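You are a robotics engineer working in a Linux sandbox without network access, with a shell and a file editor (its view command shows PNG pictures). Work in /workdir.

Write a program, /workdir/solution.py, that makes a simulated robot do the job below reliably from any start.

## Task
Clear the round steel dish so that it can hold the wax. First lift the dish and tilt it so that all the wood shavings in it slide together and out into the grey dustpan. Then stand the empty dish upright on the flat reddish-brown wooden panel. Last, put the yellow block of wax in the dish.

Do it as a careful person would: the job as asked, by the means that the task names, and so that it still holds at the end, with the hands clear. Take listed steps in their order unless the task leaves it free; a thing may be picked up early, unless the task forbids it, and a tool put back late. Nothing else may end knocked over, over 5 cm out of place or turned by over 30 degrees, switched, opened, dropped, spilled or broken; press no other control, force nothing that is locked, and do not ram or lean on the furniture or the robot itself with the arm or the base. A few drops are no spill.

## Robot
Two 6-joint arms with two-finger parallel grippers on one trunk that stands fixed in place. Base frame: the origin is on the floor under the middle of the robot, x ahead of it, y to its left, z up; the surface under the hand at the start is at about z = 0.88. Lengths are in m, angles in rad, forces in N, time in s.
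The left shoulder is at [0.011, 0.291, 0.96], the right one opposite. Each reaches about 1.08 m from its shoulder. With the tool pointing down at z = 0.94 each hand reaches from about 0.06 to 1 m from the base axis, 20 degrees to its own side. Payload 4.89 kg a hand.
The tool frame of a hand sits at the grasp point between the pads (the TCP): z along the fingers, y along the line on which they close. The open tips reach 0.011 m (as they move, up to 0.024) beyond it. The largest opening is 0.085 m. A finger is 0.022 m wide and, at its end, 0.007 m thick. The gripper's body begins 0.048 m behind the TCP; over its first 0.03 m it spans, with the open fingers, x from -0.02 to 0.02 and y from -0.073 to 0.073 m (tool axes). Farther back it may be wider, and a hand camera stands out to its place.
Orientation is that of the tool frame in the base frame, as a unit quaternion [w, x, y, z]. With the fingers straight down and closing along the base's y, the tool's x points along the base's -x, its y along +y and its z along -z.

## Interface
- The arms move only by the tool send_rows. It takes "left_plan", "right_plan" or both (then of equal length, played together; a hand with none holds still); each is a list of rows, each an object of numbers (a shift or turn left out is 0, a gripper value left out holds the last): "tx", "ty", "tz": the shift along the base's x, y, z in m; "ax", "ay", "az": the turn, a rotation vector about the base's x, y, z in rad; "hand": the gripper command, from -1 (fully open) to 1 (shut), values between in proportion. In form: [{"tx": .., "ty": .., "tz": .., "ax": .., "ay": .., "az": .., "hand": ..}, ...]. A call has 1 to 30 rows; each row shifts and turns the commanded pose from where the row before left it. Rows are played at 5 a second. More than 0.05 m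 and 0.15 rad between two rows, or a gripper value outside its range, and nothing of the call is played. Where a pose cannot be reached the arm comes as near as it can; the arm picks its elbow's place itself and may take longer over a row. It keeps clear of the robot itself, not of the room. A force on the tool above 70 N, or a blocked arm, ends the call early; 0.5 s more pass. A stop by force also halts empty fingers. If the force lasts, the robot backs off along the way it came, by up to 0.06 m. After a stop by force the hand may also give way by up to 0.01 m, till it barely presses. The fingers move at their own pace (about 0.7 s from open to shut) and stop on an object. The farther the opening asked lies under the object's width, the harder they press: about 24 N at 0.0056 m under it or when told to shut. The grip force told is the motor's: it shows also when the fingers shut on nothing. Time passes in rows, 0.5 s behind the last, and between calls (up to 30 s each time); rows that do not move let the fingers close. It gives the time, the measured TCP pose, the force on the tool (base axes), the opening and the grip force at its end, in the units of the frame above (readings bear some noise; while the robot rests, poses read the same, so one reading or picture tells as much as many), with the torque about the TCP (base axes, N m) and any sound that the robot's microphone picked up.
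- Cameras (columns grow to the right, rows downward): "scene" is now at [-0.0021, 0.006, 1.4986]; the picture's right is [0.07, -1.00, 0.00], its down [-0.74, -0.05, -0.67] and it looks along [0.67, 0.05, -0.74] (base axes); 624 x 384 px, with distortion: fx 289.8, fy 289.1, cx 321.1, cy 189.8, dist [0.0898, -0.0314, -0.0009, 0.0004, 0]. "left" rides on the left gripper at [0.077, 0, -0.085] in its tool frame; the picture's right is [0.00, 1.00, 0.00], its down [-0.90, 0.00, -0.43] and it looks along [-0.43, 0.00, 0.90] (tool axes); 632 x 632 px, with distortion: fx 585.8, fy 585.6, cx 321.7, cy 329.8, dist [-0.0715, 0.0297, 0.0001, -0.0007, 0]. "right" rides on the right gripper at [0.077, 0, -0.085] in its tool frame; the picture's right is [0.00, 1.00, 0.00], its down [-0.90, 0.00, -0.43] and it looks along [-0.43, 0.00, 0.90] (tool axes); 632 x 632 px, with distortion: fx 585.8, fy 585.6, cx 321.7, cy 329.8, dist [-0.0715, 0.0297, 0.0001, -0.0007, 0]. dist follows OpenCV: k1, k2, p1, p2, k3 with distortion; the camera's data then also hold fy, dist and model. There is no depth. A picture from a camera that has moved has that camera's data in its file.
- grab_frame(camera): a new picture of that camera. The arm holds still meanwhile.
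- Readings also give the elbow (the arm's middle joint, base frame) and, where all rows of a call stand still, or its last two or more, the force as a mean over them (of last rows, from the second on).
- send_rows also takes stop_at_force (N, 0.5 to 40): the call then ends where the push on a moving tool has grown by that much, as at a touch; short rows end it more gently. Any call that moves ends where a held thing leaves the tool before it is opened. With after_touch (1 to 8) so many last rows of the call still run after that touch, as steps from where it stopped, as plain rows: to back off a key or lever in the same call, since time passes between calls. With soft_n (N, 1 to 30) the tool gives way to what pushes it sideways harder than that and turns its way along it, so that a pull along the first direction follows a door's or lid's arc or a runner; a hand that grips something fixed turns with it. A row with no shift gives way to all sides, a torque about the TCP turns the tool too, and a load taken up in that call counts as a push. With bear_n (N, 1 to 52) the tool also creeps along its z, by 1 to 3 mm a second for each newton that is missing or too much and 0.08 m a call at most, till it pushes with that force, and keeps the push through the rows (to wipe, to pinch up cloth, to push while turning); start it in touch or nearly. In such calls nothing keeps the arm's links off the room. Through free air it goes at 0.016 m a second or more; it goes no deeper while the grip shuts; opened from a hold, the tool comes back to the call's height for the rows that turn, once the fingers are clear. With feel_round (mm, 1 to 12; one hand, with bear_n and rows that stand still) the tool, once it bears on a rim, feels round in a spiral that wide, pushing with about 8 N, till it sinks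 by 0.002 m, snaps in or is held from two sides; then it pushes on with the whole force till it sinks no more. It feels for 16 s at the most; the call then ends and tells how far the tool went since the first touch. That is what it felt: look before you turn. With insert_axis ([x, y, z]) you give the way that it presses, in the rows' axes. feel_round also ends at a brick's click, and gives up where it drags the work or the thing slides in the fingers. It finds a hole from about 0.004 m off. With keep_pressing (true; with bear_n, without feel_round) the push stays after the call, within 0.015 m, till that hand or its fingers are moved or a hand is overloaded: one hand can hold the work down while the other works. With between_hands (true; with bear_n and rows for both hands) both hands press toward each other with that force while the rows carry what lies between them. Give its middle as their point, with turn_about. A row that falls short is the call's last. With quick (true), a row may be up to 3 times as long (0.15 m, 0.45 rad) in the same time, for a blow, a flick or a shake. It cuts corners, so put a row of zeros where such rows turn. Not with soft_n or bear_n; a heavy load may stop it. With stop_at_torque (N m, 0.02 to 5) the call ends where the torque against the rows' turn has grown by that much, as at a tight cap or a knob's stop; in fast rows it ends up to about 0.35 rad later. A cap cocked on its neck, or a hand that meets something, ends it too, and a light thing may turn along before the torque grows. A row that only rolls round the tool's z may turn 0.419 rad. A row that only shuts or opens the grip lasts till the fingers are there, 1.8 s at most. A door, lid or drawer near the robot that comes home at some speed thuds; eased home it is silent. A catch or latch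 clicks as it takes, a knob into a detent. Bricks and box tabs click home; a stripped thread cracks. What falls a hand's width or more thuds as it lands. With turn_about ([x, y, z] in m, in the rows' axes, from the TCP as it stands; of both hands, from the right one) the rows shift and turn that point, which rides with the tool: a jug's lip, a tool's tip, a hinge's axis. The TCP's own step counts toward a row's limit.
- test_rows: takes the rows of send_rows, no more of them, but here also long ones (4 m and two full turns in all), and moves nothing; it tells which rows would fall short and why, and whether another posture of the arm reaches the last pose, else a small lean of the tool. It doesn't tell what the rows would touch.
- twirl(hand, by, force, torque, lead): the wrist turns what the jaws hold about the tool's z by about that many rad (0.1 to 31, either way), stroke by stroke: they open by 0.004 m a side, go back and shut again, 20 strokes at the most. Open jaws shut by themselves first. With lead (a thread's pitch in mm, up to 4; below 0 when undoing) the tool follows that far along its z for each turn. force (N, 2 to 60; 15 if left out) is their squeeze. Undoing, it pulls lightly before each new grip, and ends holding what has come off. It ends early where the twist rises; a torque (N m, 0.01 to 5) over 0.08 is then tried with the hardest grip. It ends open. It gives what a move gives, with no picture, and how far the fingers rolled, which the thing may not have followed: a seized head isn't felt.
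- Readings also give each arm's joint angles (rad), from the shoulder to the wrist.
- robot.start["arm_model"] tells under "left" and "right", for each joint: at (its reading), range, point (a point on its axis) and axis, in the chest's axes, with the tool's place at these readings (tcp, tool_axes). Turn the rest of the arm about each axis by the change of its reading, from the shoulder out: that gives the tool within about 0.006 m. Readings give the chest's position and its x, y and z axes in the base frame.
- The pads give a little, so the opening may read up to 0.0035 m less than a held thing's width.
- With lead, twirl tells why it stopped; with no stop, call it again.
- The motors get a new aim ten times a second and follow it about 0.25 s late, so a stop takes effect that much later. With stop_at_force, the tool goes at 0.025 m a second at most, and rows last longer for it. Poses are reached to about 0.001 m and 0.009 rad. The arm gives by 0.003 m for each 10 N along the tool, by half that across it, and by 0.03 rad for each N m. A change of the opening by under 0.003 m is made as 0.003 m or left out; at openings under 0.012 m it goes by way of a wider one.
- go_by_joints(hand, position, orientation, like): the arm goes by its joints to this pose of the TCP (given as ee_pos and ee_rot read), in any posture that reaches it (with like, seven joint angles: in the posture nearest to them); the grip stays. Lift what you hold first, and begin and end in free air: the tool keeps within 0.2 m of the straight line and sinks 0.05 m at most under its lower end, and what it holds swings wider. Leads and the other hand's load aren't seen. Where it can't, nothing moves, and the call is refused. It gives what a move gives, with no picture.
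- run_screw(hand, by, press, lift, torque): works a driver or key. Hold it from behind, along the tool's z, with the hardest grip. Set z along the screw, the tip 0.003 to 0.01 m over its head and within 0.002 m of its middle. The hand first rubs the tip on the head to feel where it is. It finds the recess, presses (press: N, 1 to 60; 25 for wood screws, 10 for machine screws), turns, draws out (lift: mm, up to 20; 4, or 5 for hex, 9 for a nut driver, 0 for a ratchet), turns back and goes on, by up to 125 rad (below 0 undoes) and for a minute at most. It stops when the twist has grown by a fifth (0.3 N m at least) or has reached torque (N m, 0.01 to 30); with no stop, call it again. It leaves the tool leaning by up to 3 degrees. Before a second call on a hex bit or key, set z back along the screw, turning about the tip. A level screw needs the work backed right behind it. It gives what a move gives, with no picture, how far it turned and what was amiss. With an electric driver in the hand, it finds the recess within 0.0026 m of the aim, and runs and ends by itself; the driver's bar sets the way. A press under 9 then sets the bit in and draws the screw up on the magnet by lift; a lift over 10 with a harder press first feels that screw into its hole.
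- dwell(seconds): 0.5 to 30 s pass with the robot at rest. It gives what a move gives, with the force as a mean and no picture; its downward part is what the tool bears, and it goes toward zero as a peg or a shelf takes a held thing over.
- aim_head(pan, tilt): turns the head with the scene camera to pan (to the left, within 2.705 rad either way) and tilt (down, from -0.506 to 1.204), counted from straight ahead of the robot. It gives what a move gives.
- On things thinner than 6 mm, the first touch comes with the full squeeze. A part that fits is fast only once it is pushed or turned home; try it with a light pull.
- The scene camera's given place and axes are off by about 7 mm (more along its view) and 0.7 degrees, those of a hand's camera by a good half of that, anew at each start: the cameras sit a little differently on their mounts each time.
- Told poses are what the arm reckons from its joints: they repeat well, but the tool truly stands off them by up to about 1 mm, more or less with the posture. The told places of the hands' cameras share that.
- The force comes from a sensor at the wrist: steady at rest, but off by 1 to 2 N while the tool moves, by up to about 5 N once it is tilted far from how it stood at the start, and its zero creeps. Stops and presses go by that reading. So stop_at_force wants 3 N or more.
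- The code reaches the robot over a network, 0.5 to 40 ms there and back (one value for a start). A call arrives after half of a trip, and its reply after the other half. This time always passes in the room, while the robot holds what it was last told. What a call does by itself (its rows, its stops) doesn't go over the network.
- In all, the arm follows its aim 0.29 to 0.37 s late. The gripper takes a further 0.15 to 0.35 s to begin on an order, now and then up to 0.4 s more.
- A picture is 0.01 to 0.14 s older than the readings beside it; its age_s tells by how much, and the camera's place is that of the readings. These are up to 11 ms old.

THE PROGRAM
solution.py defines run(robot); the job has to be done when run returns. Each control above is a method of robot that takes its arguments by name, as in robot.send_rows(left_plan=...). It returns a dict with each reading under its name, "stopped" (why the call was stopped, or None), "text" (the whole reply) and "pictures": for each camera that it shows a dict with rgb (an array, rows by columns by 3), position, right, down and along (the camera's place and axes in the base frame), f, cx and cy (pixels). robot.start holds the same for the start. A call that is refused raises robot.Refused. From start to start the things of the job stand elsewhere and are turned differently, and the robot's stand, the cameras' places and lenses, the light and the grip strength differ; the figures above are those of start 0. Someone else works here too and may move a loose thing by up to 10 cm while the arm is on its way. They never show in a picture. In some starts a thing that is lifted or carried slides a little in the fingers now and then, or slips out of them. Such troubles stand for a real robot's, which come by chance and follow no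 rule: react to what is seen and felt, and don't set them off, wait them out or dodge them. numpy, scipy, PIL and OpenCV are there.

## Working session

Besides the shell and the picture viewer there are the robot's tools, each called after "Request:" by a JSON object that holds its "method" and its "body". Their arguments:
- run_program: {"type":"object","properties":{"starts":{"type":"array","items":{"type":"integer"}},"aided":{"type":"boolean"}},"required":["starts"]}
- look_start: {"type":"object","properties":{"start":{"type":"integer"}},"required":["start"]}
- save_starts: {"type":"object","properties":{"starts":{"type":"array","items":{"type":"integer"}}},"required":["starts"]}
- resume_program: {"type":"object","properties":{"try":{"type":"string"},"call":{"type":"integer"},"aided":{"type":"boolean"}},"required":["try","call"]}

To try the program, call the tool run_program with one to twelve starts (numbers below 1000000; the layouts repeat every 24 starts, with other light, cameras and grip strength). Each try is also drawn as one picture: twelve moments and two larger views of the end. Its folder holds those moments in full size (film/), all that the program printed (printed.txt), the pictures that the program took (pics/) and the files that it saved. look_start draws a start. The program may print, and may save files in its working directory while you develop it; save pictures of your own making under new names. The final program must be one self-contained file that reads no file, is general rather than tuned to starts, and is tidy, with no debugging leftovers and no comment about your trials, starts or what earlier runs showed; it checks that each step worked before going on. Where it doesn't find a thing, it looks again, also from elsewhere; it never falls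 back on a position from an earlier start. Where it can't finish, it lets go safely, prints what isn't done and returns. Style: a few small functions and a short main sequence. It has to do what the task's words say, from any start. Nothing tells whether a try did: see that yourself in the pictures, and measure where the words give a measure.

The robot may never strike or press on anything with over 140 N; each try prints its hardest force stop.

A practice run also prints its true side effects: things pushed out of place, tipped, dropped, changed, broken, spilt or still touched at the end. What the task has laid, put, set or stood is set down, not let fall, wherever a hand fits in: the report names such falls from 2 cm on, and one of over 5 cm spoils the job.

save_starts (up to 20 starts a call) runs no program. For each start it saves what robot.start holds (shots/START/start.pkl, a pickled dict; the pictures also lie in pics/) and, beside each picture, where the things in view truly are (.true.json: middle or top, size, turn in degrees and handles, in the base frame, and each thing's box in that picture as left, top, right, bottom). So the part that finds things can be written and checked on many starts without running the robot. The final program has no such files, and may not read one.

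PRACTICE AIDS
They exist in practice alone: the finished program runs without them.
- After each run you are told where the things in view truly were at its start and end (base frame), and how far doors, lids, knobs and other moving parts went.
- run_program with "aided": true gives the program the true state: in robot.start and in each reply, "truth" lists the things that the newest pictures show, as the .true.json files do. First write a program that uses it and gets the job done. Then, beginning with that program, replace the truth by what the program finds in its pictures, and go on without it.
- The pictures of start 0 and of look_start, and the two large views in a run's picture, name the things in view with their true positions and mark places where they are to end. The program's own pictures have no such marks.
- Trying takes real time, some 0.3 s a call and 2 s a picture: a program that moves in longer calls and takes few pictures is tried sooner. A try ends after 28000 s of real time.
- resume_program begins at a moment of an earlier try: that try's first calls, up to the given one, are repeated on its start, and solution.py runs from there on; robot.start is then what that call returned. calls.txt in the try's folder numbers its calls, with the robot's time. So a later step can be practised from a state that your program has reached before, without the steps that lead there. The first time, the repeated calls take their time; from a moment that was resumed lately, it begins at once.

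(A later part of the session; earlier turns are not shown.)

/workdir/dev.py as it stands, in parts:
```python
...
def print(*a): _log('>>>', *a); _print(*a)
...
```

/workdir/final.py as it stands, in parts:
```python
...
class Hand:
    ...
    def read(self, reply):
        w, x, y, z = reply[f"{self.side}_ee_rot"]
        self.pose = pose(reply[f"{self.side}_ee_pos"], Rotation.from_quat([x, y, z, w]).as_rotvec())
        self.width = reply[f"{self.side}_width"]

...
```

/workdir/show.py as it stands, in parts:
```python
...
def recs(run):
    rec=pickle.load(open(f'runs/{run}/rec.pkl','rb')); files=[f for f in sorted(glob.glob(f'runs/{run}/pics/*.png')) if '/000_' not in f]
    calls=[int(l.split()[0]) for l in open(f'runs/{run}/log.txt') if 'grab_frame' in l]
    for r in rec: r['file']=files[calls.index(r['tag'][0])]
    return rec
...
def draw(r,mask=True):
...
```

Request:
{"method": "run_program", "body": {"starts": [82,83,84,85,86,87,88,89,90,91,92,93], "aided": true}}

```text
start 82: the program ran to its end; ended at 110 s after 47 calls; force stops 0; side effects: none; picture: runs/020_start82/film.png
truly, at the start (base frame, m): steel oil dish middle [0.911, -0.246, 0.9], turned 33.0 degrees; dustpan middle [0.433, -0.146, 0.912], turned 13.0 degrees; wood shaving middle [0.928, -0.243, 0.896], turned 33.0 degrees; wood shaving middle [0.902, -0.257, 0.893], turned 35.0 degrees; wood shaving middle [0.897, -0.224, 0.895], turned 33.0 degrees; cherry panel middle [0.837, 0.049, 0.889], turned -108.0 degrees; beeswax block middle [0.759, 0.323, 0.891], turned -107.0 degrees; sanding block middle [0.51, 0.16, 0.895], turned -100.0 degrees
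truly, at the end (base frame, m): steel oil dish middle [0.838, 0.049, 0.918], turned 76.0 degrees; dustpan middle [0.433, -0.146, 0.912], turned 13.0 degrees; wood shaving middle [0.451, -0.144, 0.893], turned 125.0 degrees; wood shaving middle [0.504, -0.137, 0.89], turned 165.0 degrees; wood shaving middle [0.464, -0.198, 0.892], turned -126.0 degrees; cherry panel middle [0.837, 0.049, 0.889], turned -108.0 degrees; beeswax block middle [0.837, 0.048, 0.916], turned -164.0 degrees
Done: the shavings are poured out, and the dish stands on the panel with the wax in it.

start 83: the program ran to its end; ended at 113 s after 47 calls; force stops 0; side effects: none; picture: runs/020_start83/film.png
truly, at the start (base frame, m): steel oil dish middle [0.938, -0.258, 0.9], turned 148.0 degrees; dustpan middle [0.587, -0.192, 0.912], turned -178.0 degrees; wood shaving middle [0.928, -0.245, 0.896], turned 148.0 degrees; wood shaving middle [0.951, -0.262, 0.893], turned 150.0 degrees; wood shaving middle [0.923, -0.281, 0.895], turned 148.0 degrees; cherry panel middle [0.908, 0.068, 0.889], turned -50.0 degrees; beeswax block middle [0.746, 0.063, 0.891], turned -89.0 degrees; sanding block middle [0.56, 0.11, 0.895], turned -100.0 degrees; diamond sharpening stone middle [0.55, 0.4, 0.893], turned -179.0 degrees; short pine board middle [0.373, 0.42, 0.89], turned 180.0 degrees
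truly, at the end (base frame, m): steel oil dish middle [0.915, 0.065, 0.918], turned -156.0 degrees; dustpan middle [0.587, -0.192, 0.912], turned -178.0 degrees; wood shaving middle [0.578, -0.216, 0.892], turned -134.0 degrees; wood shaving middle [0.526, -0.222, 0.89], turned 86.0 degrees; wood shaving middle [0.569, -0.176, 0.892], turned -9.0 degrees; cherry panel middle [0.908, 0.068, 0.889], turned -50.0 degrees; beeswax block middle [0.915, 0.065, 0.916], turned -46.0 degrees
Done: the shavings are poured out, and the dish stands on the panel with the wax in it.

start 84: the program ran to its end; ended at 113 s after 47 calls; force stops 0; side effects: none; picture: runs/020_start84/film.png
truly, at the start (base frame, m): steel oil dish middle [0.771, -0.136, 0.9], turned 170.0 degrees; dustpan middle [0.433, -0.198, 0.912], turned 167.0 degrees; wood shaving middle [0.756, -0.127, 0.896], turned 170.0 degrees; wood shaving middle [0.785, -0.135, 0.893], turned 172.0 degrees; wood shaving middle [0.766, -0.163, 0.895], turned 170.0 degrees; cherry panel middle [0.853, 0.103, 0.889], turned -156.0 degrees; beeswax block middle [0.69, 0.131, 0.891], turned 37.0 degrees; sanding block middle [0.51, 0.11, 0.895], turned -100.0 degrees; diamond sharpening stone middle [0.5, 0.4, 0.893], turned -179.0 degrees; leather strop middle [0.629, 0.356, 0.888], turned 179.0 degrees
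truly, at the end (base frame, m): steel oil dish middle [0.852, 0.102, 0.918], turned -103.0 degrees; dustpan middle [0.433, -0.198, 0.912], turned 167.0 degrees; wood shaving middle [0.443, -0.183, 0.894], turned 101.0 degrees; wood shaving middle [0.395, -0.209, 0.89], turned -106.0 degrees; wood shaving middle [0.381, -0.13, 0.893], turned 8.0 degrees; cherry panel middle [0.853, 0.103, 0.889], turned -156.0 degrees; beeswax block middle [0.852, 0.102, 0.916], turned 18.0 degrees
Done: the shavings are poured out, and the dish stands on the panel with the wax in it.

start 85: the program ran to its end; ended at 114 s after 47 calls; force stops 0; side effects: none; picture: runs/020_start85/film.png
truly, at the start (base frame, m): steel oil dish middle [0.914, -0.293, 0.9], turned 96.0 degrees; dustpan middle [0.493, -0.281, 0.912], turned 159.0 degrees; wood shaving middle [0.918, -0.277, 0.896], turned 96.0 degrees; wood shaving middle [0.919, -0.306, 0.893], turned 98.0 degrees; wood shaving middle [0.887, -0.296, 0.895], turned 96.0 degrees; cherry panel middle [0.918, -0.095, 0.889], turned -10.0 degrees; beeswax block middle [0.527, 0.171, 0.891], turned -43.0 degrees; sanding block middle [0.56, 0.06, 0.895], turned -100.0 degrees; diamond sharpening stone middle [0.55, 0.35, 0.893], turned -179.0 degrees; short pine board middle [0.373, 0.37, 0.89], turned 180.0 degrees; leather strop middle [0.679, 0.306, 0.888], turned 179.0 degrees
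truly, at the end (base frame, m): steel oil dish middle [0.914, -0.111, 0.918], turned 146.0 degrees; dustpan middle [0.493, -0.281, 0.912], turned 159.0 degrees; wood shaving middle [0.516, -0.306, 0.893], turned -6.0 degrees; wood shaving middle [0.469, -0.258, 0.89], turned -179.0 degrees; wood shaving middle [0.442, -0.304, 0.894], turned -135.0 degrees; cherry panel middle [0.918, -0.095, 0.889], turned -10.0 degrees; beeswax block middle [0.914, -0.111, 0.916], turned 0.0 degrees
Done: the shavings are poured out, and the dish stands on the panel with the wax in it.

start 86: the program ran to its end; ended at 110 s after 47 calls; force stops 0; side effects: none; picture: runs/020_start86/film.png
truly, at the start (base frame, m): steel oil dish middle [0.608, -0.207, 0.9], turned -93.0 degrees; dustpan middle [0.355, -0.163, 0.912], turned 66.0 degrees; wood shaving middle [0.601, -0.222, 0.896], turned -92.0 degrees; wood shaving middle [0.606, -0.193, 0.893], turned -92.0 degrees; wood shaving middle [0.635, -0.209, 0.895], turned -93.0 degrees; cherry panel middle [0.86, 0.28, 0.889], turned 66.0 degrees; beeswax block middle [0.816, 0.062, 0.891], turned 4.0 degrees; sanding block middle [0.51, 0.16, 0.895], turned -100.0 degrees
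truly, at the end (base frame, m): steel oil dish middle [0.854, 0.285, 0.918], turned -37.0 degrees; dustpan middle [0.355, -0.163, 0.912], turned 66.0 degrees; wood shaving middle [0.44, -0.167, 0.892], turned -58.0 degrees; wood shaving middle [0.384, -0.082, 0.891], turned -146.0 degrees; wood shaving middle [0.401, -0.111, 0.892], turned -62.0 degrees; cherry panel middle [0.86, 0.28, 0.889], turned 66.0 degrees; beeswax block middle [0.854, 0.285, 0.916], turned 21.0 degrees
Done: the shavings are poured out, and the dish stands on the panel with the wax in it.

start 87: the program ran to its end; ended at 109 s after 47 calls; force stops 0; side effects: none; picture: runs/020_start87/film.png
truly, at the start (base frame, m): steel oil dish middle [0.741, -0.16, 0.9], turned 176.0 degrees; dustpan middle [0.416, -0.121, 0.912], turned 74.0 degrees; wood shaving middle [0.725, -0.153, 0.896], turned 177.0 degrees; wood shaving middle [0.755, -0.158, 0.893], turned 178.0 degrees; wood shaving middle [0.739, -0.187, 0.895], turned 176.0 degrees; cherry panel middle [0.837, 0.192, 0.889], turned -25.0 degrees; beeswax block middle [0.702, -0.036, 0.891], turned 157.0 degrees; sanding block middle [0.51, 0.16, 0.895], turned -100.0 degrees
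truly, at the end (base frame, m): steel oil dish middle [0.839, 0.193, 0.918], turned -86.0 degrees; dustpan middle [0.416, -0.121, 0.912], turned 74.0 degrees; wood shaving middle [0.486, -0.103, 0.894], turned -62.0 degrees; wood shaving middle [0.48, -0.044, 0.891], turned -162.0 degrees; wood shaving middle [0.448, -0.141, 0.892], turned -43.0 degrees; cherry panel middle [0.837, 0.192, 0.889], turned -25.0 degrees; beeswax block middle [0.838, 0.193, 0.916], turned 176.0 degrees
Done: the shavings are poured out, and the dish stands on the panel with the wax in it.

start 88: the program ran to its end; ended at 113 s after 47 calls; force stops 0; side effects: none; picture: runs/020_start88/film.png
truly, at the start (base frame, m): steel oil dish middle [0.757, -0.239, 0.9], turned -83.0 degrees; dustpan middle [0.401, -0.179, 0.912], turned 92.0 degrees; wood shaving middle [0.752, -0.256, 0.896], turned -83.0 degrees; wood shaving middle [0.752, -0.226, 0.893], turned -82.0 degrees; wood shaving middle [0.784, -0.237, 0.895], turned -83.0 degrees; cherry panel middle [0.731, -0.042, 0.889], turned 61.0 degrees; beeswax block middle [0.859, 0.167, 0.891], turned 69.0 degrees; sanding block middle [0.51, 0.16, 0.895], turned -100.0 degrees
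truly, at the end (base frame, m): steel oil dish middle [0.732, -0.043, 0.918], turned -56.0 degrees; dustpan middle [0.401, -0.179, 0.912], turned 92.0 degrees; wood shaving middle [0.391, -0.132, 0.893], turned 124.0 degrees; wood shaving middle [0.444, -0.119, 0.89], turned 21.0 degrees; wood shaving middle [0.451, -0.144, 0.892], turned 15.0 degrees; cherry panel middle [0.731, -0.042, 0.889], turned 61.0 degrees; beeswax block middle [0.732, -0.043, 0.916], turned 51.0 degrees
Done: the shavings are poured out, and the dish stands on the panel with the wax in it.

start 89: the program ran to its end; ended at 214 s after 72 calls; force stops 0; side effects: none; picture: runs/020_start89/film.png
truly, at the start (base frame, m): steel oil dish middle [0.865, -0.197, 0.9], turned 81.0 degrees; dustpan middle [0.522, -0.118, 0.912], turned -29.0 degrees; wood shaving middle [0.874, -0.183, 0.896], turned 82.0 degrees; wood shaving middle [0.866, -0.211, 0.893], turned 83.0 degrees; wood shaving middle [0.839, -0.193, 0.895], turned 82.0 degrees; cherry panel middle [0.85, 0.343, 0.889], turned -48.0 degrees; beeswax block middle [0.84, 0.153, 0.891], turned -41.0 degrees; sanding block middle [0.51, 0.16, 0.895], turned -100.0 degrees
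truly, at the end (base frame, m): steel oil dish middle [0.865, -0.197, 0.9], turned 81.0 degrees; dustpan middle [0.522, -0.118, 0.912], turned -29.0 degrees; wood shaving middle [0.874, -0.183, 0.896], turned 82.0 degrees; wood shaving middle [0.866, -0.211, 0.893], turned 83.0 degrees; wood shaving middle [0.839, -0.193, 0.895], turned 82.0 degrees; cherry panel middle [0.85, 0.343, 0.889], turned -48.0 degrees; beeswax block middle [0.84, 0.153, 0.891], turned -41.0 degrees
Looking again: the dish is not where it should be.
Looking again: the dish is not where it should be.
Looking again: the dish is not where it should be.
Looking again: the dish is not where it should be.
Looking again: the dish is not where it should be.
Looking again: the dish is not where it should be.
Looking again: the dish is not where it should be.
Looking again: the dish is not where it should be.
Looking again: the dish is not where it should be.
Looking again: the dish is not where it should be.
Not done: emptying the dish, standing it on the panel, putting the wax in

start 90: the program ran to its end; ended at 176 s after 76 calls; force stops 0; side effects: none; picture: runs/020_start90/film.png
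truly, at the start (base frame, m): steel oil dish middle [0.81, -0.253, 0.9], turned 59.0 degrees; dustpan middle [0.55, -0.245, 0.912], turned -66.0 degrees; wood shaving middle [0.823, -0.243, 0.896], turned 59.0 degrees; wood shaving middle [0.806, -0.267, 0.893], turned 61.0 degrees; wood shaving middle [0.787, -0.239, 0.895], turned 59.0 degrees; cherry panel middle [0.931, 0.219, 0.889], turned 171.0 degrees; beeswax block middle [0.782, -0.075, 0.891], turned 139.0 degrees; sanding block middle [0.56, 0.06, 0.895], turned -100.0 degrees
truly, at the end (base frame, m): steel oil dish middle [0.928, 0.22, 0.918], turned -140.0 degrees; dustpan middle [0.55, -0.245, 0.912], turned -66.0 degrees; wood shaving middle [0.591, -0.225, 0.894], turned 95.0 degrees; wood shaving middle [0.597, -0.311, 0.891], turned 55.0 degrees; wood shaving middle [0.552, -0.302, 0.893], turned -21.0 degrees; cherry panel middle [0.931, 0.219, 0.889], turned 171.0 degrees; beeswax block middle [0.928, 0.22, 0.916], turned 161.0 degrees
Looking again: the dish has to change hands.
Looking again: the dish is not where it should be.
Done: the shavings are poured out, and the dish stands on the panel with the wax in it.

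start 91: the program ran to its end; ended at 110 s after 47 calls; force stops 0; side effects: none; picture: runs/020_start91/film.png
truly, at the start (base frame, m): steel oil dish middle [0.914, -0.2, 0.9], turned 166.0 degrees; dustpan middle [0.411, -0.201, 0.912], turned 87.0 degrees; wood shaving middle [0.9, -0.19, 0.896], turned 166.0 degrees; wood shaving middle [0.928, -0.2, 0.893], turned 168.0 degrees; wood shaving middle [0.907, -0.226, 0.895], turned 166.0 degrees; cherry panel middle [0.797, 0.001, 0.889], turned -173.0 degrees; beeswax block middle [0.64, 0.1, 0.891], turned 180.0 degrees; sanding block middle [0.51, 0.11, 0.895], turned -100.0 degrees
truly, at the end (base frame, m): steel oil dish middle [0.795, 0.0, 0.918], turned 174.0 degrees; dustpan middle [0.411, -0.201, 0.912], turned 87.0 degrees; wood shaving middle [0.447, -0.225, 0.892], turned 155.0 degrees; wood shaving middle [0.421, -0.204, 0.89], turned 87.0 degrees; wood shaving middle [0.398, -0.155, 0.894], turned 158.0 degrees; cherry panel middle [0.797, 0.001, 0.889], turned -173.0 degrees; beeswax block middle [0.795, 0.0, 0.916], turned 174.0 degrees
Done: the shavings are poured out, and the dish stands on the panel with the wax in it.

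start 92: the program ran to its end; ended at 110 s after 47 calls; force stops 0; side effects: none; picture: runs/020_start92/film.png
truly, at the start (base frame, m): steel oil dish middle [0.845, 0.103, 0.9], turned -50.0 degrees; dustpan middle [0.581, -0.141, 0.912], turned 96.0 degrees; wood shaving middle [0.85, 0.086, 0.896], turned -50.0 degrees; wood shaving middle [0.834, 0.111, 0.893], turned -48.0 degrees; wood shaving middle [0.866, 0.119, 0.895], turned -50.0 degrees; cherry panel middle [0.844, 0.365, 0.889], turned -144.0 degrees; beeswax block middle [0.767, -0.014, 0.891], turned 164.0 degrees; diamond sharpening stone middle [0.5, 0.45, 0.893], turned -179.0 degrees; sanding block middle [0.51, 0.16, 0.895], turned -100.0 degrees; leather strop middle [0.629, 0.406, 0.888], turned 179.0 degrees; short pine board middle [0.323, 0.47, 0.89], turned 180.0 degrees
truly, at the end (base frame, m): steel oil dish middle [0.836, 0.372, 0.918], turned -17.0 degrees; dustpan middle [0.581, -0.141, 0.912], turned 96.0 degrees; wood shaving middle [0.601, -0.06, 0.894], turned 87.0 degrees; wood shaving middle [0.575, -0.067, 0.89], turned 150.0 degrees; wood shaving middle [0.601, -0.084, 0.894], turned -67.0 degrees; cherry panel middle [0.844, 0.365, 0.889], turned -144.0 degrees; beeswax block middle [0.836, 0.372, 0.916], turned -168.0 degrees
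Done: the shavings are poured out, and the dish stands on the panel with the wax in it.

start 93: the program ran to its end; ended at 112 s after 47 calls; force stops 0; side effects: none; picture: runs/020_start93/film.png
truly, at the start (base frame, m): steel oil dish middle [0.811, -0.175, 0.9], turned 159.0 degrees; dustpan middle [0.311, -0.08, 0.912], turned -85.0 degrees; wood shaving middle [0.798, -0.164, 0.896], turned 160.0 degrees; wood shaving middle [0.825, -0.177, 0.893], turned 161.0 degrees; wood shaving middle [0.801, -0.2, 0.895], turned 159.0 degrees; cherry panel middle [0.818, 0.191, 0.889], turned 18.0 degrees; beeswax block middle [0.778, 0.012, 0.891], turned -174.0 degrees; sanding block middle [0.51, 0.16, 0.895], turned -100.0 degrees
truly, at the end (base frame, m): steel oil dish middle [0.818, 0.191, 0.918], turned 118.0 degrees; dustpan middle [0.311, -0.08, 0.912], turned -85.0 degrees; wood shaving middle [0.363, -0.101, 0.892], turned -29.0 degrees; wood shaving middle [0.291, -0.125, 0.894], turned 158.0 degrees; wood shaving middle [0.298, -0.104, 0.893], turned 122.0 degrees; cherry panel middle [0.818, 0.191, 0.889], turned 18.0 degrees; beeswax block middle [0.819, 0.191, 0.916], turned -161.0 degrees
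Done: the shavings are poured out, and the dish stands on the panel with the wax in it.
```

```bash
cd /workdir && head -60 runs/020_start89/log.txt; echo; grep -n -B12 -A8 "not where" runs/020_start90/log.txt | cut -c1-200; cat show.py
```

```text
        T dish [0.865, -0.197, 0.9] yaw 81.0 tilt 0
        T dustpan [0.522, -0.118, 0.912] yaw -29.0 tilt 0
        T panel [0.85, 0.343, 0.889] yaw -48.0 tilt 0
        T wax [0.84, 0.153, 0.891] yaw -41.0 tilt 0
  1 t=2.7 r n=7 [0.299, -0.2863, 1.4403] w=0.0852 F=[-0.3, 0.5, -0.2]
  2 t=4.5 l n=6 [0.2991, 0.2861, 1.4397] w=0.0852 F=[0.6, -0.4, -0.5]
  3 grab_frame {'camera': 'scene'}
  4 grab_frame {'camera': 'right'}
  5 grab_frame {'camera': 'left'}
      locate dustpan (3, 'scene') [ 0.552 -0.132  0.88 ] tilt 0 score 0.69 moved 149 err [-0.  2.] dyaw 0
      locate dustpan (4, 'right') [ 0.55  -0.135  0.88 ] tilt 0 score 0.82 moved 152 err [-3. -0.] dyaw 0
      locate dustpan (5, 'left') [0.75 0.   0.88] tilt 0 score 0.15 moved 130 err [197. 135.] dyaw -102
      locate panel (3, 'scene') [0.867 0.352 0.88 ] tilt 0 score 0.80 moved 431 err [17.  9.] dyaw 1
      locate panel (4, 'right') [0.732 0.022 0.88 ] tilt 0 score 0.25 moved 115 err [-118. -320.] dyaw -22
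      locate panel (5, 'left') [ 0.718 -0.038  0.88 ] tilt 0 score 0.25 moved 104 err [-132. -380.] dyaw -65
      locate dish (3, 'scene') [ 0.874 -0.202  0.88 ] tilt 0 score 0.77 moved 325 err [ 9. -5.]
      locate dish (4, 'right') [ 0.866 -0.2    0.88 ] tilt 0 score 0.91 moved 317 err [ 1. -3.]
      locate dish (5, 'left') [0.492 0.38  0.88 ] tilt 0 score 0.33 moved 401 err [-373.  577.]
      GRIP dish left lean 30 room +0.016 cam +0.42 yaw -15 ('dustpan', 'panel')
  6 t=14.7 l n=1 [0.2994, 0.286, 1.4396] w=0.02 F=[0.7, 0.1, -0.6] hand=0.53
  7 t=20.9 l n=28 [0.7897, -0.1395, 1.0253] w=0.02 F=[-1.8, 0.9, 0.4]
  8 grab_frame {'camera': 'left'}
      refine dish (8, 'left') [ 0.862 -0.197  0.88 ] tilt 0 score -0.12 moved 5 err [-3.  0.]
>>> Looking again: the dish is not where it should be.
  9 t=28.3 l n=28 [0.2998, 0.2858, 1.4396] w=0.02 F=[1.0, -0.3, 0.7]
 10 grab_frame {'camera': 'scene'}
 11 grab_frame {'camera': 'right'}
 12 grab_frame {'camera': 'left'}
      locate dish (10, 'scene') [ 0.873 -0.201  0.88 ] tilt 0 score 0.78 moved 323 err [ 8. -4.]
      locate dish (11, 'right') [ 0.867 -0.2    0.88 ] tilt 0 score 0.91 moved 318 err [ 2. -3.]
      locate dish (12, 'left') [0.594 0.494 0.893] tilt 40 score 0.51 moved 494 err [-258.  689.]
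      GRIP dish left lean 30 room +0.016 cam +0.42 yaw -15 ('dustpan', 'panel')
 13 t=34.3 l n=1 [0.2998, 0.2857, 1.4397] w=0.02 F=[0.8, -0.5, 0.9] hand=0.53
 14 t=40.5 l n=28 [0.7922, -0.1399, 1.0259] w=0.02 F=[-0.9, -0.2, 0.9]
 15 grab_frame {'camera': 'left'}
      refine dish (15, 'left') [ 0.863 -0.197  0.88 ] tilt 0 score -0.08 moved 5 err [-2.  0.]
>>> Looking again: the dish is not where it should be.
 16 t=48.4 l n=28 [0.2993, 0.2855, 1.4402] w=0.02 F=[0.2, -0.8, 0.5]
 17 grab_frame {'camera': 'scene'}
 18 grab_frame {'camera': 'right'}
 19 grab_frame {'camera': 'left'}
      locate dish (17, 'scene') [ 0.874 -0.202  0.88 ] tilt 0 score 0.77 moved 325 err [ 9. -5.]
      locate dish (18, 'right') [ 0.867 -0.199  0.88 ] tilt 0 score 0.92 moved 317 err [ 2. -2.]
      locate dish (19, 'left') [0.49 0.38 0.88] tilt 0 score 0.34 moved 402 err [-375.  577.]
      GRIP dish left lean 30 room +0.016 cam +0.42 yaw -15 ('dustpan', 'panel')
 20 t=54.5 l n=1 [0.2996, 0.2856, 1.4399] w=0.02 F=[0.5, -0.2, 0.1] hand=0.53
 21 t=60.7 l n=28 [0.7922, -0.1372, 1.0263] w=0.02 F=[-1.8, 0.4, 0.5]
 22 grab_frame {'camera': 'left'}
      refine dish (22, 'left') [ 0.862 -0.197  0.88 ] tilt 0 score -0.10 moved 5 err [-3.  0.]
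>>> Looking again: the dish is not where it should be.
 23 t=68.3 l n=28 [0.2994, 0.2859, 1.4399] w=0.02 F=[-0.1, -0.1, -0.6]
 24 grab_frame {'camera': 'scene'}
 25 grab_frame {'camera': 'right'}
 26 grab_frame {'camera': 'left'}
      locate dish (24, 'scene') [ 0.873 -0.201  0.88 ] tilt 0 score 0.77 moved 323 err [ 8. -4.]
      locate dish (25, 'right') [ 0.867 -0.2    0.88 ] tilt 0 score 0.91 moved 318 err [ 2. -3.]
      locate dish (26, 'left') [0.595 0.493 0.893] tilt 40 score 0.51 moved 493 err [-257.  688.]
      GRIP dish left lean 30 room +0.016 cam +0.42 yaw -15 ('dustpan', 'panel')
 27 t=74.5 l n=1 [0.2999, 0.286, 1.4397] w=0.02 F=[0.2, -0.6, -0.3] hand=0.53
 28 t=80.7 l n=28 [0.7899, -0.1393, 1.0262] w=0.02 F=[-2.0, 0.4, -0.4]

64-      locate dish (28, 'scene') [ 0.38  -0.014  0.88 ] tilt 0 score 0.89 moved 240 err [-4.  2.]
65-      locate dish (29, 'right') [ 0.381 -0.021  0.88 ] tilt 0 score 0.91 moved 240 err [-3. -5.]
66-      locate dish (30, 'left') [ 0.388 -0.018  0.88 ] tilt 0 score 0.69 moved 233 err [ 4. -2.]
67-      GRIP dish left lean 16 room +0.033 cam -0.00 yaw -115 ('panel',)
68- 31 t=76.2 l n=1 [0.2998, 0.2858, 1.4401] w=0.0205 F=[0.0, -0.2, 0.2] hand=0.53
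69- 32 t=79.5 l n=13 [0.4148, 0.0528, 1.0383] w=0.0205 F=[-0.4, 0.5, 0.3]
70- 33 grab_frame {'camera': 'left'}
71-      refine dish (33, 'left') [ 0.385 -0.019  0.88 ] tilt 0 score 0.43 moved 4 err [ 1. -3.]
72- 34 t=84.7 l n=17 [0.4098, 0.034, 0.9571] w=0.0205 F=[-0.3, 0.6, 0.2]
73-        T dish [0.424, -0.068, 0.9] yaw 164.0 tilt 0
74- 35 grab_frame {'camera': 'left'}
75-      refine dish (35, 'left') [ 0.411 -0.017  0.88 ] tilt 0 score -0.05 moved 26 err [-13.  51.]
76:>>> Looking again: the dish is not where it should be.
77- 36 t=87.7 l n=1 [0.41, 0.0342, 0.9573] w=0.0335 F=[-0.3, 1.0, 0.4] hand=0.21
78- 37 t=89.8 l n=7 [0.4244, 0.0647, 1.0721] w=0.0335 F=[0.1, 0.2, -0.7]
79- 38 t=93.0 l n=12 [0.2987, 0.2849, 1.4402] w=0.0335 F=[-0.4, -0.1, -0.3]
80- 39 grab_frame {'camera': 'scene'}
81- 40 grab_frame {'camera': 'right'}
82- 41 grab_frame {'camera': 'left'}
83-      locate dish (39, 'scene') [ 0.42  -0.065  0.88 ] tilt 0 score 0.88 moved 210 err [-4.  3.]
84-      locate dish (40, 'right') [ 0.42  -0.072  0.88 ] tilt 0 score 0.88 moved 213 err [-4. -4.]
import sys,glob,pickle,cv2,numpy as np,dv
exec(''.join(open(f).read() for f in ('p1_base.py','p2_see.py')))
def recs(run):
    rec=pickle.load(open(f'runs/{run}/rec.pkl','rb')); files=[f for f in sorted(glob.glob(f'runs/{run}/pics/*.png')) if '/000_' not in f]
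    calls=[int(l.split()[0]) for l in open(f'runs/{run}/log.txt') if 'grab_frame' in l]
    for r in rec: r['file']=files[calls.index(r['tag'][0])]
    return rec
def viewof(r):
    P=dv.load(r['file'][:-4]); P['position']=r['eye']; return View(P,r['balls'],r['wood'])
def draw(r,mask=True):
    v=viewof(r); P=v.picture; im=np.uint8(255*(P['rgb'][...,::-1]/255.)**0.8).copy()
    if mask:
        ov=im.copy()
        for b in r['balls']:
            d=(b[:3]-P['position'])@P['along']
            if r['tag'][1]!='scene' and d>0.02 and np.linalg.norm(b[:3]-P['position'])<3*d: cv2.circle(ov,tuple(np.int32(dv.proj(P,b[:3]))),int(P['f']*b[3]/d),(255,0,255),-1)
        im=cv2.addWeighted(im,0.85,ov,0.15,0)
    p=r['found']
    for parts in MODELS[r['name']].cues.values():
        for part in parts: cv2.polylines(im,[cv2.convexHull(np.int32(np.clip(dv.proj(P,carried(p,part)),-3000,3000)))],True,(0,255,0),1)
    n=400; im=cv2.resize(im,None,fx=n/im.shape[1],fy=n/im.shape[1],interpolation=cv2.INTER_AREA); c=np.zeros((n,n,3),np.uint8); c[:im.shape[0]]=im
    cv2.putText(c,f"{r['file'].split('/')[1][4:]} {r['tag'][0]} {r['name']} {r['score']:.3f}",(3,14),0,0.5,(0,255,255),1); return c
def sheet(ims,k=4):
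    while len(ims)%k: ims.append(np.zeros_like(ims[0]))
    cv2.imwrite('v.png',np.vstack([np.hstack(ims[i:i+k]) for i in range(0,len(ims),k)]))
if __name__=='__main__':
    ims=[]
    for a in sys.argv[1:]:
        run,calls=a.split(':'); R=recs(run)
        for c in calls.split(','): ims.append(draw([r for r in R if r['tag'][0]==int(c)][-1]))
    sheet(ims)
```

```bash
cd /workdir && ls runs/020_start89/pics | head -20; python - <<'E'
from show import *
R=recs('020_start89')
r=[r for r in R if r['tag'][0]==8][0]
print(r['file'])
a=cv2.imread(r['file']); b=cv2.resize(draw(r),(632,632))
cv2.imwrite('v.png',np.hstack([a,b]))
E
```

```text
000_left.json
000_left.png
000_right.json
000_right.png
000_scene.json
000_scene.png
003_scene.json
003_scene.png
004_right.json
004_right.png
005_left.json
005_left.png
010_left.json
010_left.png
013_scene.json
013_scene.png
014_right.json
014_right.png
015_left.json
015_left.png
runs/020_start89/pics/010_left.png
```

View /workdir/v.png

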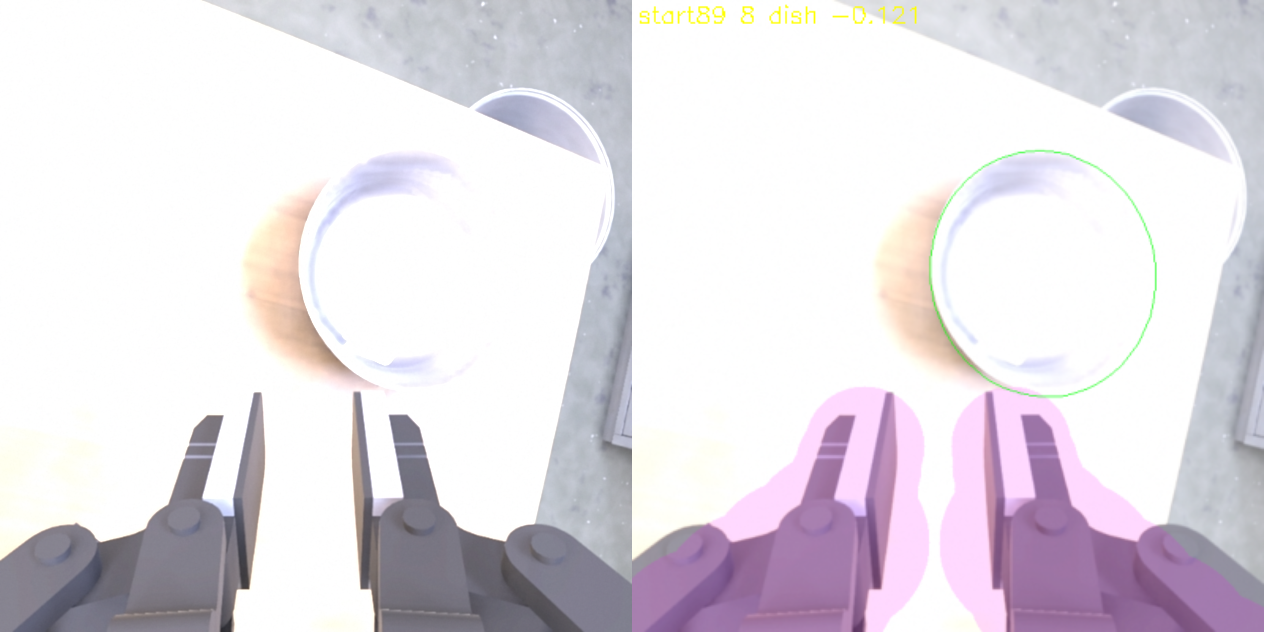

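```bash
cd /workdir && python - <<'E'
import glob,cv2,numpy as np,json
res=[]
for f in glob.glob('runs/0[012]*/pics/*.png'):
    im=cv2.imread(f); s=(im.min(axis=2)>=250).mean(); s1=(im.max(axis=2)>=254).mean()
    res.append((s,s1,f))
res.sort(reverse=True)
print(len(res))
seen=set()
for s,s1,f in res[:120]:
    k=f.split('/')[1]
    if k in seen and 'start89' in k: continue
    seen.add(k); print(f'{s:.2f} {s1:.2f} {f}')
    if s<0.03: break
ims=[cv2.resize(cv2.imread(f'runs/020_start89/pics/{n}.png'),(420,420) if 'scene' not in n else (682,420)) for n in ('003_scene','004_right','005_left','000_left')]
cv2.imwrite('v.png',np.hstack(ims))
print(open('runs/020_start89/pics/010_left.json').read())
E
```

```text
2069
0.77 0.85 runs/020_start89/pics/000_left.png
0.06 0.08 runs/012_start53/pics/026_left.png
0.06 0.08 runs/014_start66/pics/028_right.png
0.05 0.07 runs/014_start68/pics/025_left.png
0.05 0.07 runs/009_start34/pics/079_right.png
0.05 0.06 runs/014_start62/pics/025_left.png
0.04 0.05 runs/014_start65/pics/027_left.png
0.04 0.07 runs/009_start34/pics/049_right.png
0.04 0.07 runs/009_start34/pics/106_right.png
0.04 0.05 runs/006_start27/pics/039_left.png
0.04 0.04 runs/006_start27/pics/028_left.png
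0.03 0.07 runs/009_start34/pics/259_right.png
0.03 0.06 runs/009_start34/pics/133_right.png
{"position": [0.8135, -0.1023, 1.1304], "right": [0.2439, -0.93, 0.2749], "down": [-0.967, -0.255, -0.0046], "along": [0.0743, -0.2648, -0.9614], "f": 585.8, "cx": 321.7, "cy": 329.8, "fy": 585.6, "dist": [-0.0715, 0.0297, 0.0001, -0.0007, 0], "model": "radial", "age_s": 0.041}
```

View /workdir/v.png

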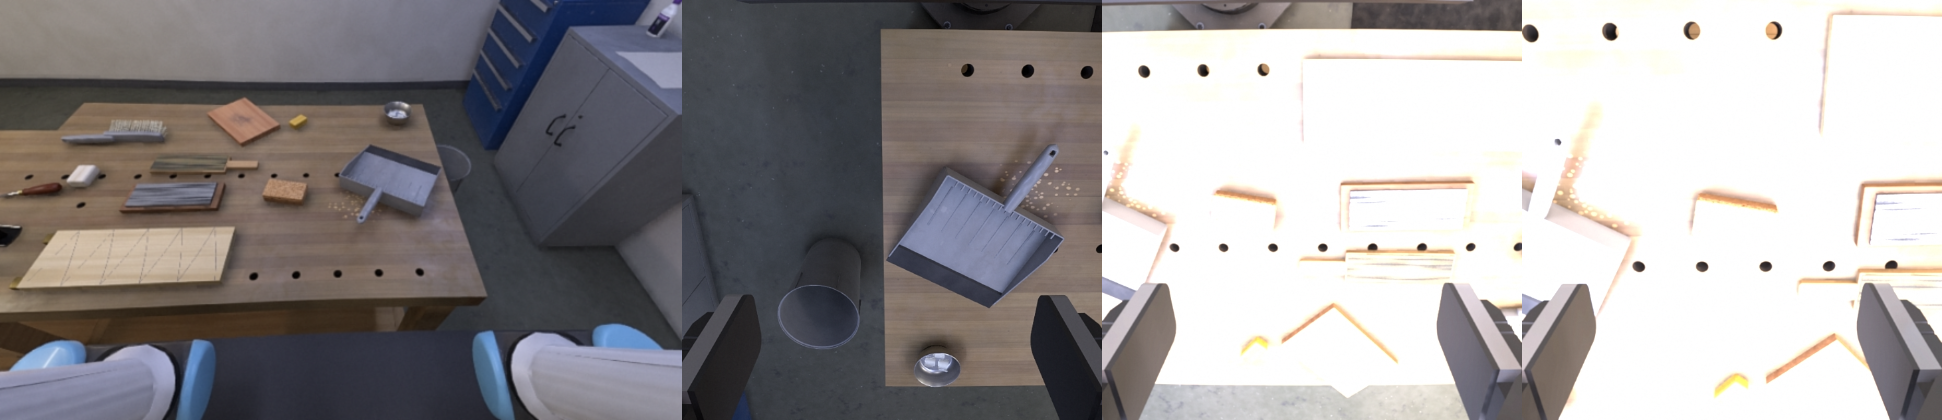

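Request:
{"method": "save_starts", "body": {"starts": [100,101,102,103,104,105,106,107,108,109,110,111,112,113,114,115,116,117,118,119]}}

```text
shots/100: start.pkl, pics/000_scene.true.json, pics/000_right.true.json, pics/000_left.true.json
shots/101: start.pkl, pics/000_scene.true.json, pics/000_right.true.json, pics/000_left.true.json
shots/102: start.pkl, pics/000_scene.true.json, pics/000_right.true.json, pics/000_left.true.json
shots/103: start.pkl, pics/000_scene.true.json, pics/000_right.true.json, pics/000_left.true.json
shots/104: start.pkl, pics/000_scene.true.json, pics/000_right.true.json, pics/000_left.true.json
shots/105: start.pkl, pics/000_scene.true.json, pics/000_right.true.json, pics/000_left.true.json
shots/106: start.pkl, pics/000_scene.true.json, pics/000_right.true.json, pics/000_left.true.json
shots/107: start.pkl, pics/000_scene.true.json, pics/000_right.true.json, pics/000_left.true.json
shots/108: start.pkl, pics/000_scene.true.json, pics/000_right.true.json, pics/000_left.true.json
shots/109: start.pkl, pics/000_scene.true.json, pics/000_right.true.json, pics/000_left.true.json
shots/110: start.pkl, pics/000_scene.true.json, pics/000_right.true.json, pics/000_left.true.json
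shots/111: start.pkl, pics/000_scene.true.json, pics/000_right.true.json, pics/000_left.true.json
shots/112: start.pkl, pics/000_scene.true.json, pics/000_right.true.json, pics/000_left.true.json
shots/113: start.pkl, pics/000_scene.true.json, pics/000_right.true.json, pics/000_left.true.json
shots/114: start.pkl, pics/000_scene.true.json, pics/000_right.true.json, pics/000_left.true.json
shots/115: start.pkl, pics/000_scene.true.json, pics/000_right.true.json, pics/000_left.true.json
shots/116: start.pkl, pics/000_scene.true.json, pics/000_right.true.json, pics/000_left.true.json
shots/117: start.pkl, pics/000_scene.true.json, pics/000_right.true.json, pics/000_left.true.json
shots/118: start.pkl, pics/000_scene.true.json, pics/000_right.true.json, pics/000_left.true.json
shots/119: start.pkl, pics/000_scene.true.json, pics/000_right.true.json, pics/000_left.true.json
```

Request:
{"method": "save_starts", "body": {"starts": [120,121,122,123,124,125,126,127,128,129,130,131,132,133,134,135,136,137,138,139]}}

```text
shots/120: start.pkl, pics/000_scene.true.json, pics/000_right.true.json, pics/000_left.true.json
shots/121: start.pkl, pics/000_scene.true.json, pics/000_right.true.json, pics/000_left.true.json
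shots/122: start.pkl, pics/000_scene.true.json, pics/000_right.true.json, pics/000_left.true.json
shots/123: start.pkl, pics/000_scene.true.json, pics/000_right.true.json, pics/000_left.true.json
shots/124: start.pkl, pics/000_scene.true.json, pics/000_right.true.json, pics/000_left.true.json
shots/125: start.pkl, pics/000_scene.true.json, pics/000_right.true.json, pics/000_left.true.json
shots/126: start.pkl, pics/000_scene.true.json, pics/000_right.true.json, pics/000_left.true.json
shots/127: start.pkl, pics/000_scene.true.json, pics/000_right.true.json, pics/000_left.true.json
shots/128: start.pkl, pics/000_scene.true.json, pics/000_right.true.json, pics/000_left.true.json
shots/129: start.pkl, pics/000_scene.true.json, pics/000_right.true.json, pics/000_left.true.json
shots/130: start.pkl, pics/000_scene.true.json, pics/000_right.true.json, pics/000_left.true.json
shots/131: start.pkl, pics/000_scene.true.json, pics/000_right.true.json, pics/000_left.true.json
shots/132: start.pkl, pics/000_scene.true.json, pics/000_right.true.json, pics/000_left.true.json
shots/133: start.pkl, pics/000_scene.true.json, pics/000_right.true.json, pics/000_left.true.json
shots/134: start.pkl, pics/000_scene.true.json, pics/000_right.true.json, pics/000_left.true.json
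shots/135: start.pkl, pics/000_scene.true.json, pics/000_right.true.json, pics/000_left.true.json
shots/136: start.pkl, pics/000_scene.true.json, pics/000_right.true.json, pics/000_left.true.json
shots/137: start.pkl, pics/000_scene.true.json, pics/000_right.true.json, pics/000_left.true.json
shots/138: start.pkl, pics/000_scene.true.json, pics/000_right.true.json, pics/000_left.true.json
shots/139: start.pkl, pics/000_scene.true.json, pics/000_right.true.json, pics/000_left.true.json
```

Request:
{"method": "save_starts", "body": {"starts": [140,141,142,143,144,145,146,147,148,149,150,151,152,153,154,155,156,157,158,159]}}

```text
shots/140: start.pkl, pics/000_scene.true.json, pics/000_right.true.json, pics/000_left.true.json
shots/141: start.pkl, pics/000_scene.true.json, pics/000_right.true.json, pics/000_left.true.json
shots/142: start.pkl, pics/000_scene.true.json, pics/000_right.true.json, pics/000_left.true.json
shots/143: start.pkl, pics/000_scene.true.json, pics/000_right.true.json, pics/000_left.true.json
shots/144: start.pkl, pics/000_scene.true.json, pics/000_right.true.json, pics/000_left.true.json
shots/145: start.pkl, pics/000_scene.true.json, pics/000_right.true.json, pics/000_left.true.json
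shots/146: start.pkl, pics/000_scene.true.json, pics/000_right.true.json, pics/000_left.true.json
shots/147: start.pkl, pics/000_scene.true.json, pics/000_right.true.json, pics/000_left.true.json
shots/148: start.pkl, pics/000_scene.true.json, pics/000_right.true.json, pics/000_left.true.json
shots/149: start.pkl, pics/000_scene.true.json, pics/000_right.true.json, pics/000_left.true.json
shots/150: start.pkl, pics/000_scene.true.json, pics/000_right.true.json, pics/000_left.true.json
shots/151: start.pkl, pics/000_scene.true.json, pics/000_right.true.json, pics/000_left.true.json
shots/152: start.pkl, pics/000_scene.true.json, pics/000_right.true.json, pics/000_left.true.json
shots/153: start.pkl, pics/000_scene.true.json, pics/000_right.true.json, pics/000_left.true.json
shots/154: start.pkl, pics/000_scene.true.json, pics/000_right.true.json, pics/000_left.true.json
shots/155: start.pkl, pics/000_scene.true.json, pics/000_right.true.json, pics/000_left.true.json
shots/156: start.pkl, pics/000_scene.true.json, pics/000_right.true.json, pics/000_left.true.json
shots/157: start.pkl, pics/000_scene.true.json, pics/000_right.true.json, pics/000_left.true.json
shots/158: start.pkl, pics/000_scene.true.json, pics/000_right.true.json, pics/000_left.true.json
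shots/159: start.pkl, pics/000_scene.true.json, pics/000_right.true.json, pics/000_left.true.json
```

Request:
{"method": "save_starts", "body": {"starts": [160,161,162,163,164,165,166,167,168,169,170,171,172,173,174,175,176,177,178,179]}}

```text
shots/160: start.pkl, pics/000_scene.true.json, pics/000_right.true.json, pics/000_left.true.json
shots/161: start.pkl, pics/000_scene.true.json, pics/000_right.true.json, pics/000_left.true.json
shots/162: start.pkl, pics/000_scene.true.json, pics/000_right.true.json, pics/000_left.true.json
shots/163: start.pkl, pics/000_scene.true.json, pics/000_right.true.json, pics/000_left.true.json
shots/164: start.pkl, pics/000_scene.true.json, pics/000_right.true.json, pics/000_left.true.json
shots/165: start.pkl, pics/000_scene.true.json, pics/000_right.true.json, pics/000_left.true.json
shots/166: start.pkl, pics/000_scene.true.json, pics/000_right.true.json, pics/000_left.true.json
shots/167: start.pkl, pics/000_scene.true.json, pics/000_right.true.json, pics/000_left.true.json
shots/168: start.pkl, pics/000_scene.true.json, pics/000_right.true.json, pics/000_left.true.json
shots/169: start.pkl, pics/000_scene.true.json, pics/000_right.true.json, pics/000_left.true.json
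shots/170: start.pkl, pics/000_scene.true.json, pics/000_right.true.json, pics/000_left.true.json
shots/171: start.pkl, pics/000_scene.true.json, pics/000_right.true.json, pics/000_left.true.json
shots/172: start.pkl, pics/000_scene.true.json, pics/000_right.true.json, pics/000_left.true.json
shots/173: start.pkl, pics/000_scene.true.json, pics/000_right.true.json, pics/000_left.true.json
shots/174: start.pkl, pics/000_scene.true.json, pics/000_right.true.json, pics/000_left.true.json
shots/175: start.pkl, pics/000_scene.true.json, pics/000_right.true.json, pics/000_left.true.json
shots/176: start.pkl, pics/000_scene.true.json, pics/000_right.true.json, pics/000_left.true.json
shots/177: start.pkl, pics/000_scene.true.json, pics/000_right.true.json, pics/000_left.true.json
shots/178: start.pkl, pics/000_scene.true.json, pics/000_right.true.json, pics/000_left.true.json
shots/179: start.pkl, pics/000_scene.true.json, pics/000_right.true.json, pics/000_left.true.json
```

Request:
{"method": "save_starts", "body": {"starts": [180,181,182,183,184,185,186,187,188,189,190,191,192,193,194,195,196,197,198,89]}}

```text
shots/180: start.pkl, pics/000_scene.true.json, pics/000_right.true.json, pics/000_left.true.json
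shots/181: start.pkl, pics/000_scene.true.json, pics/000_right.true.json, pics/000_left.true.json
shots/182: start.pkl, pics/000_scene.true.json, pics/000_right.true.json, pics/000_left.true.json
shots/183: start.pkl, pics/000_scene.true.json, pics/000_right.true.json, pics/000_left.true.json
shots/184: start.pkl, pics/000_scene.true.json, pics/000_right.true.json, pics/000_left.true.json
shots/185: start.pkl, pics/000_scene.true.json, pics/000_right.true.json, pics/000_left.true.json
shots/186: start.pkl, pics/000_scene.true.json, pics/000_right.true.json, pics/000_left.true.json
shots/187: start.pkl, pics/000_scene.true.json, pics/000_right.true.json, pics/000_left.true.json
shots/188: start.pkl, pics/000_scene.true.json, pics/000_right.true.json, pics/000_left.true.json
shots/189: start.pkl, pics/000_scene.true.json, pics/000_right.true.json, pics/000_left.true.json
shots/190: start.pkl, pics/000_scene.true.json, pics/000_right.true.json, pics/000_left.true.json
shots/191: start.pkl, pics/000_scene.true.json, pics/000_right.true.json, pics/000_left.true.json
shots/192: start.pkl, pics/000_scene.true.json, pics/000_right.true.json, pics/000_left.true.json
shots/193: start.pkl, pics/000_scene.true.json, pics/000_right.true.json, pics/000_left.true.json
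shots/194: start.pkl, pics/000_scene.true.json, pics/000_right.true.json, pics/000_left.true.json
shots/195: start.pkl, pics/000_scene.true.json, pics/000_right.true.json, pics/000_left.true.json
shots/196: start.pkl, pics/000_scene.true.json, pics/000_right.true.json, pics/000_left.true.json
shots/197: start.pkl, pics/000_scene.true.json, pics/000_right.true.json, pics/000_left.true.json
shots/198: start.pkl, pics/000_scene.true.json, pics/000_right.true.json, pics/000_left.true.json
shots/89: start.pkl, pics/000_scene.true.json, pics/000_right.true.json, pics/000_left.true.json
```

```bash
cd /workdir && cat > expo.py <<'E'
import glob,cv2,numpy as np
fs={}
for f in glob.glob('runs/*/pics/000_*.png'):
    if 'runs/018' in f or 'runs/019' in f: continue
    fs[(int(f.split('/')[1].split('start')[1]),f.split('_')[-1][:-4])]=f
for f in glob.glob('shots/*/pics/000_*.png'): fs[(int(f.split('/')[1]),f.split('_')[-1][:-4])]=f
for cam in ('scene','left','right'):
    res=[]
    for (s,c),f in fs.items():
        if c!=cam: continue
        im=cv2.imread(f); res.append((int(np.median(im[...,1])),int(np.percentile(im[...,1],85)),round(float((im.max(axis=2)>=254).mean()),2),s))
    res.sort(key=lambda r:r[1]); print(cam,len(res),res[:6],'...',res[len(res)//2],'...',res[-8:])
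E
python expo.py
```

```text
scene 181 [(69, 105, 0.0, 69), (71, 108, 0.0, 105), (66, 108, 0.0, 122), (67, 110, 0.0, 48), (82, 110, 0.0, 198), (76, 112, 0.0, 20)] ... (80, 129, 0.0, 53) ... [(114, 150, 0.01, 150), (112, 151, 0.0, 133), (101, 152, 0.01, 21), (108, 155, 0.01, 75), (113, 156, 0.0, 19), (112, 158, 0.0, 193), (106, 162, 0.01, 9), (116, 165, 0.0, 93)]
left 181 [(70, 95, 0.0, 54), (70, 96, 0.0, 168), (83, 97, 0.0, 81), (80, 97, 0.0, 165), (85, 100, 0.0, 26), (79, 100, 0.0, 152)] ... (102, 121, 0.0, 77) ... [(112, 149, 0.0, 29), (114, 149, 0.0, 170), (129, 153, 0.0, 184), (120, 157, 0.0, 74), (115, 160, 0.0, 140), (135, 165, 0.0, 21), (133, 166, 0.02, 149), (255, 255, 0.85, 89)]
right 181 [(56, 82, 0.0, 142), (67, 86, 0.0, 81), (82, 93, 0.0, 102), (80, 94, 0.0, 54), (74, 95, 0.0, 107), (81, 96, 0.0, 171)] ... (67, 115, 0.0, 69) ... [(75, 134, 0.0, 104), (74, 136, 0.0, 112), (74, 136, 0.0, 155), (95, 137, 0.0, 121), (97, 138, 0.0, 185), (122, 139, 0.0, 123), (84, 143, 0.0, 166), (166, 253, 0.24, 154)]
```

```bash
cd /workdir && python - <<'E'
import cv2,numpy as np,glob
rows=[]
for s in (154,89,149):
    rows.append(np.hstack([cv2.resize(cv2.imread(f'shots/{s}/pics/000_{n}.png'),(360,360) if n!='scene' else (585,360)) for n in ('scene','right','left')]))
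cv2.imwrite('v.png',np.vstack(rows))
for f in sorted(glob.glob('runs/020_start89/pics/*left.png')):
    im=cv2.imread(f); print(f[-12:],round((im.min(axis=2)>=250).mean(),2),end='; ')
E
```

```text
000_left.png 0.77; 005_left.png 0.63; 010_left.png 0.62; 015_left.png 0.48; 020_left.png 0.59; 025_left.png 0.58; 030_left.png 0.61; 035_left.png 0.46; 040_left.png 0.53; 045_left.png 0.52; 050_left.png 0.65; 055_left.png 0.5; 060_left.png 0.61; 065_left.png 0.6; 069_left.png 0.5; 074_left.png 0.59; 078_left.png 0.63; 082_left.png 0.59; 086_left.png 0.63; 090_left.png 0.61; 094_left.png 0.59; 
```

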